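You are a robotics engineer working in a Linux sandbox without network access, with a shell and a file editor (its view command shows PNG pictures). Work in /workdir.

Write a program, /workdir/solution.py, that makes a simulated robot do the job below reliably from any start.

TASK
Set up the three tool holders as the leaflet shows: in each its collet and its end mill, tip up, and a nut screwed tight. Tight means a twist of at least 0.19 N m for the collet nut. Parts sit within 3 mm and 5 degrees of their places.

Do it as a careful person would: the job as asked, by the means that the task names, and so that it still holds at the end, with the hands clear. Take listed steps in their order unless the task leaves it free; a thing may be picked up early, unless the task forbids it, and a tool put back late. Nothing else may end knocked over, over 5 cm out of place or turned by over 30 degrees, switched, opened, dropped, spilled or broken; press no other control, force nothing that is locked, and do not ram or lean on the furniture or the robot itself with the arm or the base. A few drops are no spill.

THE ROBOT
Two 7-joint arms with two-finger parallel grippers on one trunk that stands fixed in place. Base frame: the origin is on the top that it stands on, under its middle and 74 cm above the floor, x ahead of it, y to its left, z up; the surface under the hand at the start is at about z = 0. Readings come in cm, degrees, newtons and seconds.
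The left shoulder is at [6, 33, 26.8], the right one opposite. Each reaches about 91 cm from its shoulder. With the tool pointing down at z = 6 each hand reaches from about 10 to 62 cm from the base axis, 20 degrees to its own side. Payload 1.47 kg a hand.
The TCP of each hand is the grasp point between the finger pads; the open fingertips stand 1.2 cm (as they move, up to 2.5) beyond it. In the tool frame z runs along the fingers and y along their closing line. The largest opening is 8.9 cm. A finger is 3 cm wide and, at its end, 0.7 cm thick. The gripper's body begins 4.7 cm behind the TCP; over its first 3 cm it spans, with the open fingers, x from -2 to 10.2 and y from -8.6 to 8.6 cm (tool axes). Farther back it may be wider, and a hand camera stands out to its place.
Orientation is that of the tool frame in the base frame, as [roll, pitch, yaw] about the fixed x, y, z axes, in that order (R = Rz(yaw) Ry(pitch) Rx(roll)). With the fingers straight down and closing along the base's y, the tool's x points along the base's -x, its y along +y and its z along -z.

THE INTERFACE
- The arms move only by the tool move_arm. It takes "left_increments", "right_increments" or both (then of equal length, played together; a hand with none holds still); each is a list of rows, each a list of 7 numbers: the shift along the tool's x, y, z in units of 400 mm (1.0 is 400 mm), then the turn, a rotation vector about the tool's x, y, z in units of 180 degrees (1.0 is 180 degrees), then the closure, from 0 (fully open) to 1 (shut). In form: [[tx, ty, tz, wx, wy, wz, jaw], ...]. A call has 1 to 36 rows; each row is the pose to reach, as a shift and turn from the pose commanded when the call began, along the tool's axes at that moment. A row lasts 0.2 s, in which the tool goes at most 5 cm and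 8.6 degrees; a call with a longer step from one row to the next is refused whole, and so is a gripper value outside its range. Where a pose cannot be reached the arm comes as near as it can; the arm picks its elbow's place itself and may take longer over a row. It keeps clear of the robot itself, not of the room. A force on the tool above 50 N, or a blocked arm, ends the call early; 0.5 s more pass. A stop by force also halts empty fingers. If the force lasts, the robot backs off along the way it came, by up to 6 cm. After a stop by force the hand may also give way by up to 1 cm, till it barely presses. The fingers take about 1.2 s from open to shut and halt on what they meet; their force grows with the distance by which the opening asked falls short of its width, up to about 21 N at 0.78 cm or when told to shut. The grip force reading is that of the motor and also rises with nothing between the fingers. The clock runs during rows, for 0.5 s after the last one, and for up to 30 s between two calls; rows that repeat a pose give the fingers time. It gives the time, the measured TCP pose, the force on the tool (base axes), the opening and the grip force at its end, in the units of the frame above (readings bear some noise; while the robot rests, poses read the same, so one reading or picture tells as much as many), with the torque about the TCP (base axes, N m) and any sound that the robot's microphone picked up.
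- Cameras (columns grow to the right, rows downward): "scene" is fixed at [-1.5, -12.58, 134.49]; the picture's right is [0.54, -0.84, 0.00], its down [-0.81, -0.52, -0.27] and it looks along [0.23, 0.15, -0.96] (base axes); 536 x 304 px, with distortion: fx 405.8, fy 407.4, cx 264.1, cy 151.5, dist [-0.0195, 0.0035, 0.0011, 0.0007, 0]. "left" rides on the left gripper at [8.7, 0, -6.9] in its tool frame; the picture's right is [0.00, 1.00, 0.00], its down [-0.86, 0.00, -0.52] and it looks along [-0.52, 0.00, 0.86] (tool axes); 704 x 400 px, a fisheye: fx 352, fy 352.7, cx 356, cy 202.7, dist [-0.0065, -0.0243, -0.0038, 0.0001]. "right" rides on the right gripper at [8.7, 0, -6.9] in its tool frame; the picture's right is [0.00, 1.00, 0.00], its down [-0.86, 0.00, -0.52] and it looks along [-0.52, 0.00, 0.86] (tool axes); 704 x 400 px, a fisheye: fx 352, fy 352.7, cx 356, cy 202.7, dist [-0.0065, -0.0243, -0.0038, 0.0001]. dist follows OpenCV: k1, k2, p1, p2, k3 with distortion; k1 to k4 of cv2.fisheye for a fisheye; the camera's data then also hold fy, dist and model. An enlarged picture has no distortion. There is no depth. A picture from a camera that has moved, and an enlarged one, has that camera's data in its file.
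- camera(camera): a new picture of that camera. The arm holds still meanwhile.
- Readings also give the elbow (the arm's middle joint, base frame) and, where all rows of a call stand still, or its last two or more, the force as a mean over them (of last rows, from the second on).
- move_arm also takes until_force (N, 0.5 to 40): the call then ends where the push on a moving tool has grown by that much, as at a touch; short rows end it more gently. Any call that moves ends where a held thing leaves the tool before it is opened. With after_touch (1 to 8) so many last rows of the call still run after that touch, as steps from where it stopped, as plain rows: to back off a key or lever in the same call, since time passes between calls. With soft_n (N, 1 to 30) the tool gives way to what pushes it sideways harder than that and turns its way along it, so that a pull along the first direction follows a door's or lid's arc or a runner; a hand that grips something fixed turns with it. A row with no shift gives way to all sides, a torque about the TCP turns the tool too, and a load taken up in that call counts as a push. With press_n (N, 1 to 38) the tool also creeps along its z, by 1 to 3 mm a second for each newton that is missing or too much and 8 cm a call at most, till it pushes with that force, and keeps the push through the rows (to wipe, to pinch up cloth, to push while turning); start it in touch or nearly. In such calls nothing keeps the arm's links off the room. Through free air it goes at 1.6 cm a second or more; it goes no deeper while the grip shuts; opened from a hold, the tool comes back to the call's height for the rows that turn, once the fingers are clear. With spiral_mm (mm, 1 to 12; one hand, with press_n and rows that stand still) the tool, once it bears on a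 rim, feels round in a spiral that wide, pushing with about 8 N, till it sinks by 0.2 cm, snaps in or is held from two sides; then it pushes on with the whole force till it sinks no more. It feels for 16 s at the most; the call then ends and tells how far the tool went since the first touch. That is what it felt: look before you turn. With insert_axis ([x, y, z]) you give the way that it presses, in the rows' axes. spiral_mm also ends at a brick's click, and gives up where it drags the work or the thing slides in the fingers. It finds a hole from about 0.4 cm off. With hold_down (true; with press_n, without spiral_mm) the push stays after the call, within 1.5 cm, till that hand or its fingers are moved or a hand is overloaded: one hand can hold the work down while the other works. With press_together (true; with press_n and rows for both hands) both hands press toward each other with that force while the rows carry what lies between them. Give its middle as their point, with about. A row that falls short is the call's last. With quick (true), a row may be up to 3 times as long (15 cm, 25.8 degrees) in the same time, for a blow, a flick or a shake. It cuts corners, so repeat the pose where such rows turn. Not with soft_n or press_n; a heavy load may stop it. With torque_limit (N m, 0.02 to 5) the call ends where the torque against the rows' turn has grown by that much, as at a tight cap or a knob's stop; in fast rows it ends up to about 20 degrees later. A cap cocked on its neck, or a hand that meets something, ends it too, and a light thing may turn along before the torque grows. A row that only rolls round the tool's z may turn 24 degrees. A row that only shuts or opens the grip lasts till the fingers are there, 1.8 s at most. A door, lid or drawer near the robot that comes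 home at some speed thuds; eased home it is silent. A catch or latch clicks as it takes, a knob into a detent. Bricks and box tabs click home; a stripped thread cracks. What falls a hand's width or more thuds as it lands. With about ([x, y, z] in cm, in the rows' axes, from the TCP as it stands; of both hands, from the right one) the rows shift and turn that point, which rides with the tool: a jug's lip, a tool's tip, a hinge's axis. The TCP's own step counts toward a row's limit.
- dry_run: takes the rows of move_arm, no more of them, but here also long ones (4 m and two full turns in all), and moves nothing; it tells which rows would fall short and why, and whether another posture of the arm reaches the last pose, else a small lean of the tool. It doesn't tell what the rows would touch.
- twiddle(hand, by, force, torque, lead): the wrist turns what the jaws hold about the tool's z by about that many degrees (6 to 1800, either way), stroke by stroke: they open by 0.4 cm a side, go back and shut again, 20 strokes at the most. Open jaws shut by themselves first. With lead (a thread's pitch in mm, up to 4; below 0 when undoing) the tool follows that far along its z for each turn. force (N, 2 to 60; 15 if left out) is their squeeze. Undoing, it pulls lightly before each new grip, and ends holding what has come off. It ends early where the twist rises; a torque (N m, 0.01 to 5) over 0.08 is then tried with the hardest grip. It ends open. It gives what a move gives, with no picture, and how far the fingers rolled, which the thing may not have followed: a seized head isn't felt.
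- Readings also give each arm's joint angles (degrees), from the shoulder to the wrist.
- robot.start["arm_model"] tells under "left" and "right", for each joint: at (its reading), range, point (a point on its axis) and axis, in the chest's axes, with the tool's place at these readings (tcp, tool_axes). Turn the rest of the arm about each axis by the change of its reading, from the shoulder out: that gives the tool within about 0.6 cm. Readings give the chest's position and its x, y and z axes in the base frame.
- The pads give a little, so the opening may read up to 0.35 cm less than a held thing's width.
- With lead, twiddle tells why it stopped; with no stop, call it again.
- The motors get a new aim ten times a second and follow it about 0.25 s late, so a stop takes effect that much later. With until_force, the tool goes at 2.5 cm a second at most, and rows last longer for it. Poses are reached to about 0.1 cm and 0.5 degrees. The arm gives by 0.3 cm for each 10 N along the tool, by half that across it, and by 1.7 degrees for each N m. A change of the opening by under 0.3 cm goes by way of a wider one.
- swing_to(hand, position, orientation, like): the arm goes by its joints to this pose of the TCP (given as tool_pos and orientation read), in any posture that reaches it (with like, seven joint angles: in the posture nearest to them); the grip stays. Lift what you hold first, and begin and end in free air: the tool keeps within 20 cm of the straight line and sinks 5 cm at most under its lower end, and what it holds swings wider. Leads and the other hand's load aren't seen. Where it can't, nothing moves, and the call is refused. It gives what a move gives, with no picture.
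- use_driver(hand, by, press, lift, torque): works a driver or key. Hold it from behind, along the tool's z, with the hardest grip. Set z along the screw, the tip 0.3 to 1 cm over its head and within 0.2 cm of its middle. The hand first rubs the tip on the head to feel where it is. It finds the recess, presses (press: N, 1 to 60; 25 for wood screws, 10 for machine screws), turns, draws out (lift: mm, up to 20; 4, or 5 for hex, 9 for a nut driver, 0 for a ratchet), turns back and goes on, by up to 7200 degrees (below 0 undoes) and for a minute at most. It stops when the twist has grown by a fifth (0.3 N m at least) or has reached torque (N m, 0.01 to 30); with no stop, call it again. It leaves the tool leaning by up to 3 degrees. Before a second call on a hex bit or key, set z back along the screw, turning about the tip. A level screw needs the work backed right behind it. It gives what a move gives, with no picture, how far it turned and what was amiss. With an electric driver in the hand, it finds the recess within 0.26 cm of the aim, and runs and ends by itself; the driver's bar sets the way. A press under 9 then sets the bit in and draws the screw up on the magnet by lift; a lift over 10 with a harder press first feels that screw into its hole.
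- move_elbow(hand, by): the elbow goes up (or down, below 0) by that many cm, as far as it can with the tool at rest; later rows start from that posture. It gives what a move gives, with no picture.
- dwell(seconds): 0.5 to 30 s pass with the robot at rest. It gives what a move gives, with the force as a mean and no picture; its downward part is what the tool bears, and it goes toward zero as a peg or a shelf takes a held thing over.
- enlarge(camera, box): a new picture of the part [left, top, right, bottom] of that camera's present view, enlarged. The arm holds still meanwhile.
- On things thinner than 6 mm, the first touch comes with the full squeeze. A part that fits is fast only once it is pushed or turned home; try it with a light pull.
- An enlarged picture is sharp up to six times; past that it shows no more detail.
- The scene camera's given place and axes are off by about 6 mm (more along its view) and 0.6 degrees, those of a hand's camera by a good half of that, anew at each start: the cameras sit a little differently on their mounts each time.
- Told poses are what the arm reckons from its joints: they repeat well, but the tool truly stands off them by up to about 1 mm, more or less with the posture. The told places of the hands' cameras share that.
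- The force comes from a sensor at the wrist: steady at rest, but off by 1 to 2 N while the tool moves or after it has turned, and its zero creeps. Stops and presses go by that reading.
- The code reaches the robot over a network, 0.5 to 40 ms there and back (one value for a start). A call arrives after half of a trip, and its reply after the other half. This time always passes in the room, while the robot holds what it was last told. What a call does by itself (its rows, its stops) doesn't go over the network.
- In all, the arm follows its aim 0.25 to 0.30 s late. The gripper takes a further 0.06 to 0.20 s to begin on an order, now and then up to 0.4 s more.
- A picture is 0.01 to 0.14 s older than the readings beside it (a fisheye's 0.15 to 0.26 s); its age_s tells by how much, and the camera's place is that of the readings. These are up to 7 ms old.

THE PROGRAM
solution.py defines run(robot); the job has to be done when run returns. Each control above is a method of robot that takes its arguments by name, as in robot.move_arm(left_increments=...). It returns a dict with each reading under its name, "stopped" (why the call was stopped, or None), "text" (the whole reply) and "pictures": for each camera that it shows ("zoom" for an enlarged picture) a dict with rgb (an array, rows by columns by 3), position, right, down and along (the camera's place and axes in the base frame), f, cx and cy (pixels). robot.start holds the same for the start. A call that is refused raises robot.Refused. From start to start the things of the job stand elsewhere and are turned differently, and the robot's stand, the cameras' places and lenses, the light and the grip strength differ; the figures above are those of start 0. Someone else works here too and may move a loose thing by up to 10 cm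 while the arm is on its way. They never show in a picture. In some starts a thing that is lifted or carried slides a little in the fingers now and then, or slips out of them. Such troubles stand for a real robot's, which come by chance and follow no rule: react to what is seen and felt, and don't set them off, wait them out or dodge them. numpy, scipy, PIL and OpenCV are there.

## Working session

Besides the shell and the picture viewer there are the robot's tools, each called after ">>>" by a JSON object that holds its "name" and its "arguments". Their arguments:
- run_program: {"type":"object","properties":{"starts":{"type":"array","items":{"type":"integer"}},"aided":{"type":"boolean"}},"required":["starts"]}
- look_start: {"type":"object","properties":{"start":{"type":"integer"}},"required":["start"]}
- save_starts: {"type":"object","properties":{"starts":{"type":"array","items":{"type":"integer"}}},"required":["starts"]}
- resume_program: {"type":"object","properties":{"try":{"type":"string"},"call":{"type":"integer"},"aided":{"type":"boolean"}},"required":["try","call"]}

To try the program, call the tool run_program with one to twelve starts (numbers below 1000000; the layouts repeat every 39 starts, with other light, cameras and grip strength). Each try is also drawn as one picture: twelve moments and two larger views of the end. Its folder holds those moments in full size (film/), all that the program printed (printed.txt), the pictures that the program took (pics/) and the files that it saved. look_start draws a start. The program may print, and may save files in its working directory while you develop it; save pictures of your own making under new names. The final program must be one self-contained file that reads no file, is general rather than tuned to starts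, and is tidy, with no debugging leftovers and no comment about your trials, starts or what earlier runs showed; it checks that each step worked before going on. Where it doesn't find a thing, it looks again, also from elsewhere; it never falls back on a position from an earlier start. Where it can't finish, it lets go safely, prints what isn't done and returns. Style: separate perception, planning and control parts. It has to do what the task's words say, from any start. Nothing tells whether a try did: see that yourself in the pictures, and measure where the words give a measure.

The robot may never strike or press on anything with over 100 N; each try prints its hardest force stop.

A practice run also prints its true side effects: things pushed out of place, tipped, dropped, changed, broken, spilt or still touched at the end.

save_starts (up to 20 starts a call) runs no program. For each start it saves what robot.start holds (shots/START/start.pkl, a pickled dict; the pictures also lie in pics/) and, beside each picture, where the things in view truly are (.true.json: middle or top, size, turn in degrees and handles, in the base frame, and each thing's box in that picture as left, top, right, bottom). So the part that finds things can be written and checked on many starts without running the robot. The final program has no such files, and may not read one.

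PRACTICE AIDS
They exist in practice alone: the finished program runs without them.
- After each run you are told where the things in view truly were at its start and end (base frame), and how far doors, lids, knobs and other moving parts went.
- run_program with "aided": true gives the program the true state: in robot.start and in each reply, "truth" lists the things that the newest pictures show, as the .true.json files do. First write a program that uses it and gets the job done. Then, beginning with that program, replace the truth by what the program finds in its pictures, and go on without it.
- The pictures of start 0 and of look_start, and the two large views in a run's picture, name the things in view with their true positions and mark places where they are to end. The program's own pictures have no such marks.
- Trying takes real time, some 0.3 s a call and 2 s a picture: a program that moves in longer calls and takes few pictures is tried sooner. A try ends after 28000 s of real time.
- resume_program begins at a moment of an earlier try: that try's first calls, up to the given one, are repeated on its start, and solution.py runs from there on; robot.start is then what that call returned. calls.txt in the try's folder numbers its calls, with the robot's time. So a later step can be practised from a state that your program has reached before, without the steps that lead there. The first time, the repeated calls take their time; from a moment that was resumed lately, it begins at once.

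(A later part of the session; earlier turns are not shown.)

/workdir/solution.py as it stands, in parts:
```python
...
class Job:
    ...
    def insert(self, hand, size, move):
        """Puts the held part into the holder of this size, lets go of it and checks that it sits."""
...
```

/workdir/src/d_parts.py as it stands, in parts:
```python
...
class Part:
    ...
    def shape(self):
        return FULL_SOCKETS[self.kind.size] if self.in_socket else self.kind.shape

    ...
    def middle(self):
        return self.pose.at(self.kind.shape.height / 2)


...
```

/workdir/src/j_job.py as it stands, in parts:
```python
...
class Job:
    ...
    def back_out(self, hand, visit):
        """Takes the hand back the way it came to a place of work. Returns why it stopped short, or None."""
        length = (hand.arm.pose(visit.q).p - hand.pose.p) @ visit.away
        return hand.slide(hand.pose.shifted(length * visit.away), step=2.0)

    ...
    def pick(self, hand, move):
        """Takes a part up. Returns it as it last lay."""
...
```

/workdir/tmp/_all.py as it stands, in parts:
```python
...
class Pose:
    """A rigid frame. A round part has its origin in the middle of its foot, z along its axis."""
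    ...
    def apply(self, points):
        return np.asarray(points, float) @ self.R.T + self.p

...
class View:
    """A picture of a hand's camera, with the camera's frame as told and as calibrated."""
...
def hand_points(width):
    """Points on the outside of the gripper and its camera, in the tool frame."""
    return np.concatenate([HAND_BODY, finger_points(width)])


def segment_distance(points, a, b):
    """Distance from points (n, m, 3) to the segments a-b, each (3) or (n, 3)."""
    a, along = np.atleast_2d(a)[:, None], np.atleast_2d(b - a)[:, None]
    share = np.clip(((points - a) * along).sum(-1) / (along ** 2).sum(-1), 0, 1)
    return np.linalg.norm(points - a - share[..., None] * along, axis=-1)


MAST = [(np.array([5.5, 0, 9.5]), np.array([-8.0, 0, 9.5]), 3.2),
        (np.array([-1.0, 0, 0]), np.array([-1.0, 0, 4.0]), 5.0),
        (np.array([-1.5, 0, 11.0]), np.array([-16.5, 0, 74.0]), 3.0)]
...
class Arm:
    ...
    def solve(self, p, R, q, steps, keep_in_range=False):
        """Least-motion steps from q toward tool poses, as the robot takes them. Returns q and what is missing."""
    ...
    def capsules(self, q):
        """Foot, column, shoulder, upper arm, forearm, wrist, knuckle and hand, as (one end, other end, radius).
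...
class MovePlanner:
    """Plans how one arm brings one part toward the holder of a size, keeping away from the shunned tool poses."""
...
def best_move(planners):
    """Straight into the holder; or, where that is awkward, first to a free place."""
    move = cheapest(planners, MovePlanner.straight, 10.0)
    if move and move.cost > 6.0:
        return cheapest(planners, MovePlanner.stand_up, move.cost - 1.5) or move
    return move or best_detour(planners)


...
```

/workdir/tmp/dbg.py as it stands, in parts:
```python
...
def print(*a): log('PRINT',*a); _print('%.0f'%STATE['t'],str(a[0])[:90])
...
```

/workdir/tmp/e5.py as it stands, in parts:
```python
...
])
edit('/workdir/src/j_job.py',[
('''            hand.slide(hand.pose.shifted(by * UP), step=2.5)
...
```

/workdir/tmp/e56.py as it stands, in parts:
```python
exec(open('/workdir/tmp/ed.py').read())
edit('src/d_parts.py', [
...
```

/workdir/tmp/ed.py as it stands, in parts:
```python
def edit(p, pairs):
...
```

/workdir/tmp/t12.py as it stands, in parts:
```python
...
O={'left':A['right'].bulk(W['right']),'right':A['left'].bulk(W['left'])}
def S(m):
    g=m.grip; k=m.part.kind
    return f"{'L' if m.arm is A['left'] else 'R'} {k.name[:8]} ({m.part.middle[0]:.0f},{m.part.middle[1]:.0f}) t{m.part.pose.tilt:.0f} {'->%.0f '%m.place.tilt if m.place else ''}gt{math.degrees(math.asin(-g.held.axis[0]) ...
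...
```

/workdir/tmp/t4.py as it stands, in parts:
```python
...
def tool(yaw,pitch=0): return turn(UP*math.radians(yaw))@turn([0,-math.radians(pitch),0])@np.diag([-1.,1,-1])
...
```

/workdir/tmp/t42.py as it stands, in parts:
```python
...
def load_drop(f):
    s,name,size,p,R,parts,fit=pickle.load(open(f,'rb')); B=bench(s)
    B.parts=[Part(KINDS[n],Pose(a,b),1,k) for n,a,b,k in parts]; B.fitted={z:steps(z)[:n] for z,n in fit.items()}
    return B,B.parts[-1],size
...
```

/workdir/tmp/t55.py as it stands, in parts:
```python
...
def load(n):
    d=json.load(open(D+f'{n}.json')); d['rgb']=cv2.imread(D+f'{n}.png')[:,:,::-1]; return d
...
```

```bash
cd /workdir; grep -v "review\|holder v" runs/034_start236/log.txt | awk '$1>380 && $1<560' | cut -c1-230 | head -70
```

```text
 430.7    survey v074 5.8s block [29.17  0.89  7.4 ] 79 boards [(array([33.75, 25.5 ,  0.8 ]), 0), (array([ 32.74, -23.74,   0.8 ]), 3)] holders {'large': array([34.98,  8.44,  7.4 ]), 'small': array([31.78, -8.27,  7.4 ]), 'mediu
 445.9    recognise v079 7.7s medium collet [4.75 2.77 1.51] t90.0 m0.48 | true medium collet d=[-0.05 -0.03  0.01] t90 ev0.68 spot[6.25 1.5  2.  ] x2
 445.9    plan v079 30.4s right medium collet [4.75 2.77 1.51] t90.0 m0.48 | true medium collet d=[-0.05 -0.03  0.01] t90 ->[46.05 -8.05  1.5 ] t90 gtEND fr2.0 o5.7 c4.5+2.3+0.7 q[73. 30. -2. 92. 17. 95. 21.] q[ 31.  12.  -0. 104.
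 486.7    locate_loose v080 0.2s medium collet [4.8  2.98 1.5 ] t90.0 m0.53 | true medium collet d=[ 0.    0.18 -0.  ] t90
 486.7    locate_loose v080 0.1s medium collet [4.81 2.97 1.5 ] t90.0 m0.39 | true medium collet d=[ 0.01  0.17 -0.  ] t90
 489.7    locate_loose v082 0.2s medium collet [4.76 2.92 1.4 ] t90.1 m0.63 | true medium collet d=[-0.04  0.12 -0.1 ] t90
 489.7    locate_loose v082 0.1s medium collet [4.77 2.93 1.4 ] t89.9 m0.45 | true medium collet d=[-0.03  0.13 -0.1 ] t90
 496.6     move_arm right [6.87, 4.9, 3.4] F [-0.1, -0.2, -1.2] w 4.09 stopped in row 4 (right hand): the force on the tool changed by as much as was asked; the commanded pose now l []
 496.6 PRINT medium collet: it does not come up: stopped in row 4 (right hand): the force on the tool changed by as much as was asked; the commanded pose now lies on the row's line, as far along as the tool got
 496.6 put_back right w4.09
 497.7     move_arm right [6.79, 4.82, 3.58] F [-0.2, 0.0, -2.1] w 4.09 stopped in row 1 (right hand): the force on the tool changed by as much as was asked; the commanded pose now l []
 497.7 set_down right w4.09
 515.9     move_arm right [48.43, -8.87, 4.13] F [0.5, 0.1, 0.0] w 4.09 stopped in row 12 (right hand): the force on the tool changed by as much as was asked; the commanded pose now  []
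 515.9 let_go foot [46.19 -8.2   1.76] F[0.5, 0.1, 0.0]
 517.0 TRUTH medium collet now [47.4 -9.8  1.5] t 90 before [array([4.8, 2.8, 1.5])]
 518.8 let_go foot [46.19 -8.2  15.92] F[0.3, 0.0, -0.2]
 520.6    plan v083 9.2s right medium collet [47.63 -9.66  1.76] t90.0 m0.42 | true medium collet d=[0.23 0.14 0.26] t90  gt60 fr1.7 o4.6 c3.5+1.4+1.6 q[  14.   16.    1.  106.   26.   75. -130.] q[ 38.  17.  -2. 109.  40. 101.  3
 535.5    locate_loose v084 0.2s medium collet [47.42 -9.76  1.51] t90.0 m0.61 | true medium collet d=[0.02 0.04 0.01] t90
 535.5    locate_loose v084 0.1s medium collet [47.42 -9.76  1.5 ] t90.0 m0.43 | true medium collet d=[0.02 0.04 0.  ] t90
 538.3    locate_loose v086 0.2s medium collet [47.41 -9.77  1.51] t90.0 m0.62 | true medium collet d=[0.01 0.03 0.01] t90
 538.3    locate_loose v086 0.1s medium collet [47.41 -9.77  1.51] t90.0 m0.43 | true medium collet d=[0.01 0.03 0.01] t90
 546.5 insert right w2.87
 551.8    locate_held v087 0.1s [ 3.   -0.02  3.51] ax[-0.87  0.   -0.5 ] m0.75 change [ 0.04 -0.02 -0.  ] | true medium collet d=[ 0.08  0.06 -0.07] t0
 554.6    locate_held v089 0.1s [ 2.99 -0.02  3.51] ax[-0.87  0.   -0.5 ] m0.71 change [-0.01 -0.    0.01] | true medium collet d=[-0.    0.09 -0.06] t0
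 558.0 let_go foot [24.38  1.91 11.81] F[-0.4, 0.2, -1.8]
```

```bash
cd /workdir; cat > tmp/t64.py <<'EOF'
import sys; args=sys.argv[1:]; sys.argv=sys.argv[:1]
exec(open('/workdir/tmp/t12.py').read())
np.set_printoptions(suppress=True,precision=1,linewidth=160)
d='/workdir/runs/034_start236/'
def V(n):
    p=pickle.load(open(d+n+'.pkl','rb')); p['rgb']=cv2.imread(d+n+'.jpg')[:,:,::-1]; return View(p,p['he'],p['width']),p
v,p=V('v082'); print(v.tool.p,v.tool.R.T.round(2)*10,np.degrees(p['q']))
pose=Pose(np.array([6.87,4.9,3.4]),v.tool.R); pts=pose.apply(hand_points(4.09)); loc=hand_points(4.09)
for a,b,r in MAST:
    dist=segment_distance(pts[None],a,b)[0]-r; i=dist.argsort()[:3]; print(dist[i],pts[i].tolist().__repr__()[:0],pts[i],loc[i])
q,_=A['right'].solve(pose.p[None],pose.R[None],p['q'],10); print([(a[0],b[0],r) for a,b,r in A['right'].capsules(q)][3:])
ims=[cv2.resize(cv2.imread(d+n+'.jpg'),None,fx=f,fy=f) for n,f in (('v081',1.4),)]
for n in ('v080','v082'):
    im=cv2.imread(d+n+'.jpg'); ims.append(cv2.resize(im,(480,480)))
H=max(i.shape[0] for i in ims); cv2.imwrite('/workdir/tmp/o.png',np.hstack([np.pad(i,((0,H-i.shape[0]),(0,0),(0,0))) for i in ims]))
EOF
python tmp/t64.py; awk '$2>484 && $2<516 {printf "%s %s %s; ", $1,$2,$4}' runs/034_start236/calls.txt; ls runs/034_start236/film
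```

```text
[9.  7.3 7.6] [[ 5.3  5.5 -6.4]
 [ 7.2 -7.  -0. ]
 [-4.5 -4.6 -7.6]] [ 72.9  27.4   2.5 108.8  17.7  80.3  20.9]
[2.6 2.6 2.6]  [[ 8.7  2.9  5.7]
 [ 8.2  3.3  5.7]
 [ 8.5  3.7 12.8]] [[-1.6  2.7 -1.6]
 [-1.6  2.  -1.6]
 [-5.8  2.  -7.4]]
[1.2 1.3 2.1]  [[3.5 4.4 2.6]
 [3.  4.8 2.6]
 [4.1 5.  3.6]] [[-1.6 -2.   2.4]
 [-1.6 -2.7  2.4]
 [-1.6 -2.   1.1]]
[6.9 7.  7.4]  [[ 5.7  6.5 12.8]
 [ 6.6  5.6 12.8]
 [ 7.6  4.6 12.8]] [[-5.8 -2.  -7.4]
 [-5.8 -0.7 -7.4]
 [-5.8  0.7 -7.4]]
[(array([  6. , -33. ,  26.8]), array([ 10.8, -15.2,  50.2]), 6.5), (array([ 10.8, -15.2,  50.2]), array([16. , 10.6, 26.9]), 6.0), (array([19.4,  8.7, 26. ]), array([12.6, 12.5, 27.7]), 4.8), (array([18. , 16.3, 22.3]), array([13.6, 11.8, 14.9]), 4.3), (array([13.6, 11.8, 14.9]), array([8.7, 6.7, 6.5]), 10.5)]
349 484.7 swing_to; 350 485.6 move_arm; 351 486.7 dwell; 352 486.7 enlarge; 353 487.1 camera; 354 489.7 move_arm; 355 489.7 enlarge; 356 490.8 move_arm; 357 493.9 move_arm; 358 495.2 move_arm; 359 496.6 move_arm; 360 497.7 move_arm; 361 503.2 swing_to; 362 505.2 swing_to; 363 512.3 move_arm; 364 513.0 move_arm; 365 515.9 move_arm; 00_179s.png
01_201s.png
02_230s.png
03_259s.png
04_290s.png
05_322s.png
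06_340s.png
07_388s.png
08_431s.png
09_505s.png
10_566s.png
11_599s.png
```

View /workdir/tmp/o.png

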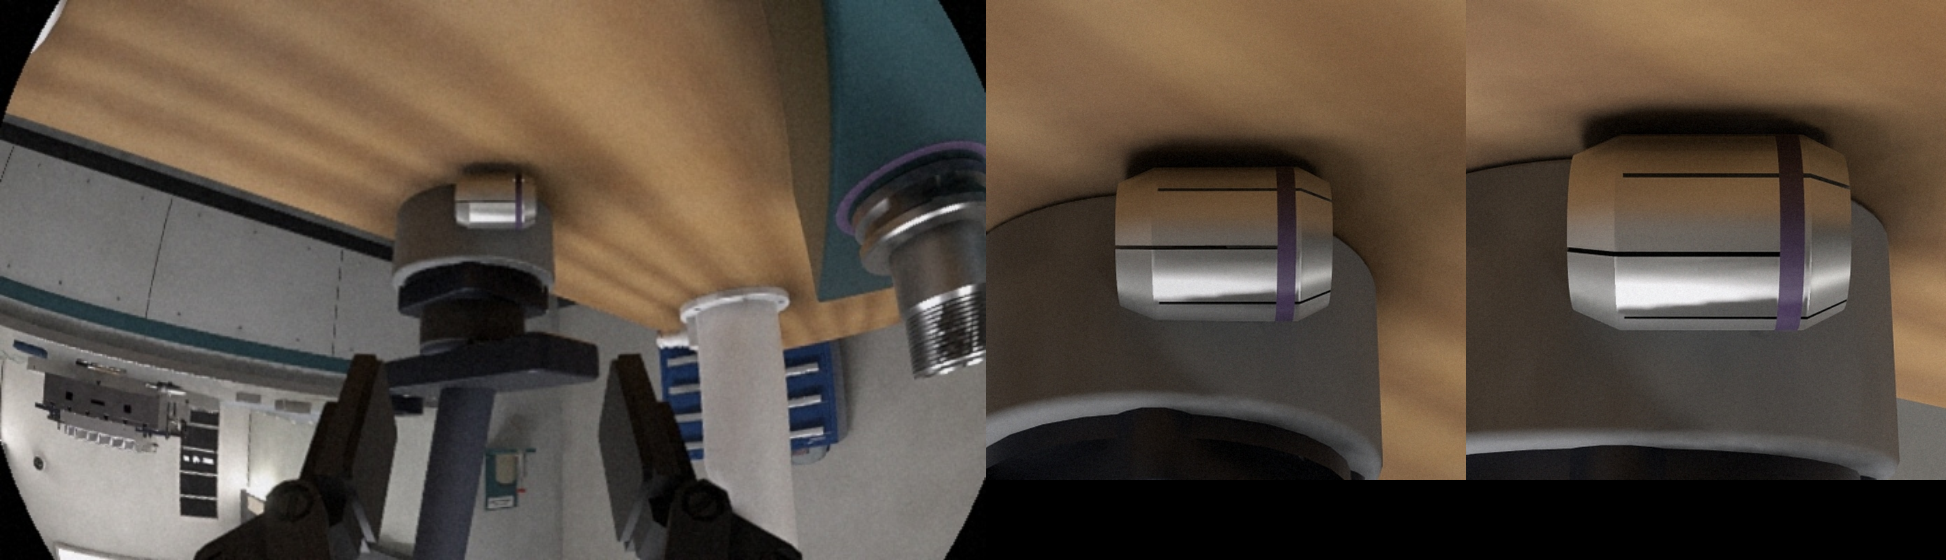

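```bash
cd /workdir; python - <<'EOF'
exec(open('/workdir/tmp/ed.py').read())
edit('/workdir/src/j_job.py', [
('length = (hand.arm.pose(visit.q).p - hand.pose.p) @ visit.away','length = max(0.0, (hand.arm.pose(visit.q).p - hand.pose.p) @ visit.away)'),
])
EOF
cat > tmp/t65.py <<'EOF'
import sys; files=sys.argv[1:]; sys.argv=sys.argv[:1]
exec(open('/workdir/tmp/t42.py').read())
for f in files:
    B,part,size=load_drop(f); t0=time.time()
    P=lambda sl:[MovePlanner(B,A[h],O[h],part,size,[],sl) for h in sorted(A,key=lambda h:np.linalg.norm(A[h].shoulder-part.middle))]
    m=best_move(P(False)); tag='plain'
    if not m: m=best_move(P(True)); tag='slant'
    print(f,part.kind.name,part.middle.round(1),'t%.0f'%part.pose.tilt,tag,m and (S(m),m.pick.away.round(2)),'%.0fs'%(time.time()-t0),flush=True)
EOF
python tmp/t65.py tmp/drop_block_2_*.pkl > tmp/a.txt & python tmp/t65.py tmp/drop_near_1_*.pkl; wait; cat tmp/a.txt
```

```text
tmp/drop_near_1_12.pkl medium end mill [ 33.2 -11.7   0.6] t90 plain ('L medium e (33,-12) t90 ->90 gt-0 fr4.2 o7.7 c4.4+1.5+0.8', array([0., 0., 1.])) 8s
tmp/drop_near_1_2.pkl small end mill [ 20.5 -34.2   1.2] t90 slant None 10s
tmp/drop_near_1_60.pkl nut [ 9.6 24.1  2.5] t90 slant None 52s
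tmp/drop_near_1_75.pkl nut [17.7 20.2  1.1] t180 slant None 39s
tmp/drop_near_1_77.pkl small end mill [ 25.6 -29.2   1.2] t90 slant None 11s
tmp/drop_block_2_13.pkl nut [ 9.3 -5.2  1.1] t180 slant None 32s
tmp/drop_block_2_20.pkl small end mill [ 38.6 -11.8   0.4] t90 slant None 9s
tmp/drop_block_2_44.pkl large end mill [30.1 -1.3  8.2] t90 plain ('R large en (30,-1) t90 ->90 gt-90 fr0.8 o1.6 c1.5+2.0+1.8', array([0., 0., 1.])) 9s
tmp/drop_block_2_60.pkl large end mill [33.  -9.8  8.2] t90 plain ('L large en (33,-10) t90 ->90 gt90 fr6.6 o1.6 c2.2+2.0+1.6', array([0., 0., 1.])) 12s
tmp/drop_block_2_63.pkl small end mill [25.9 11.4  0.4] t90 slant None 11s
tmp/drop_block_2_7.pkl large end mill [20.3  7.3  8.2] t90 slant None 18s
```

```bash
cd /workdir; cat src/*.py > solution.py; cp solution.py tmp/solution_035.py; awk 'length>120' solution.py; (cd /tmp && python -c "import sys; sys.path.insert(0,'/workdir'); import solution; print('ok')"); diff tmp/solution_029.py solution.py | grep '^>' | cut -c1-130; grep -n "open(\|pickle\|truth" solution.py
```

```text
ok
> # What is known beforehand: the make of the robot and of the things of the job
> def drum(radius, length):
>     return Shape([(0, 0), (radius, 0), (radius, length), (0, length)], rings=[], sides=[])
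> 
> 
> MAST_FOOT = [(drum(4.5, 4.5), Pose(np.array([-0.4, 0, 0]))), (drum(3.0, 16.0), Pose.along([-9, 0, 9.4], heading(0)))]
> CABLE_PLUG = np.array([-5.0, 0, 0])   # from the foot of an arm
> 
> 
>             shifts = level_shifts(max(1.8 + 0.6 * len(views), 0.4 * kind.shape.height), 0.13 * len(views) ** 0.5)
>     """A place where something strange shows: how surely so, and how far from the backdrop and the robot."""
>         bodies = [(BLOCK, self.block), *MAST_FOOT] + [(part.shape, part.pose) for part in self.parts if part not in but]
>         bodies = [(part.shape, part.pose) for part in self.parts] + MAST_FOOT
>             margin, from_feet = float(self.backdrop.distance(point)), np.linalg.norm(point - feet, axis=1).min()
>             if point[0] > -4 and from_feet > 5:
>                 spots.append(Spot(point, float(sure[row, column]), margin if from_feet > 8 else 0.0))
>     """The tool's pose at a place of work, the posture from which it comes straight there, and the way back."""
>     away: np.ndarray
> def plan_visit(arm, room, kind, grip, place, rise, shunned, in_front=(), slanting=False):
>     The tool rises from there by the two lengths in rise, the needed and the wanted one: straight up or, if slanting,
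>     back along the fingers. It keeps away from the shunned tool poses.
>     away = -R[..., 2] if slanting else np.tile(UP, (len(p), 1))
>     usable = np.flatnonzero((room_left > 0.3) & (np.abs(R[:, 2, 1]) < 0.35) & (R[:, 2, 2] < 0.1)
>                             & (away[:, 2] > 0.2))
>     rim = place.apply(circle(kind.shape.radius, 1.5, 8))
>         eye = (tools[k] * CAMERA_MOUNT).p + LOOK_HEIGHT * away[k]
>         q, miss = arm.solve((p + height * away)[which], R[which], q, 3)
>             sound &= room.clearance(p + height * away, R, bulk[::3])[which] > 0.3
>                 k = total.argmin()
>                 best = Visit(tools[which[k]], q[k], away[which[k]], float(total[k]))
>     def __init__(self, bench, arm, capsules, part, size, shunned, slanting=False):
>         self.shunned, self.slanting = shunned, slanting
>                           [(BLOCK, self.bench.block)], self.slanting)
>     def planner(self, hand, part, size, slanting=False):
>         return MovePlanner(self.bench, hand.arm, self.crew.other_arm(hand), part, size, hand.shunned, slanting)
>         """The best move for a part of this kind, or None.
> 
>         Where the hand cannot come straight down on it, a part beside it is taken away or the hand comes at a slant.
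>         """
>         def planners(parts, slanting=False):
>             return [self.planner(hand, part, size, slanting)
>                     for part in parts for hand in self.crew.nearest_first(part.middle)]
>         return best_move(planners(parts)) or best_detour(planners(beside)) or best_move(planners(parts, slanting=True))
>             if np.linalg.norm(hand.pose.p - move.pick.work.p) < LOOK_HEIGHT + 2:
>                 self.back_out(hand, move.pick)
>     def back_out(self, hand, visit):
>         """Takes the hand back the way it came to a place of work. Returns why it stopped short, or None."""
>         length = max(0.0, (hand.arm.pose(visit.q).p - hand.pose.p) @ visit.away)
>         return hand.slide(hand.pose.shifted(length * visit.away), step=2.0)
> 
>         part, planned, grip, away = move.part, move.part.pose, move.grip, move.pick.away
>             hand.slide(move.pick.work.shifted(LOOK_HEIGHT * away), step=0.6, rest=3, until_force=GENTLE)
>                 why = hand.slide(work.shifted(height * away), step=2.0, rest=3)
>                 along_pads = unit(away - work.R[:, 1] * (work.R[:, 1] @ away))
>         why = hand.slide(work.shifted(3.0 * away), step=0.6, until_force=2 * GENTLE) or self.back_out(hand, move.pick)
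```

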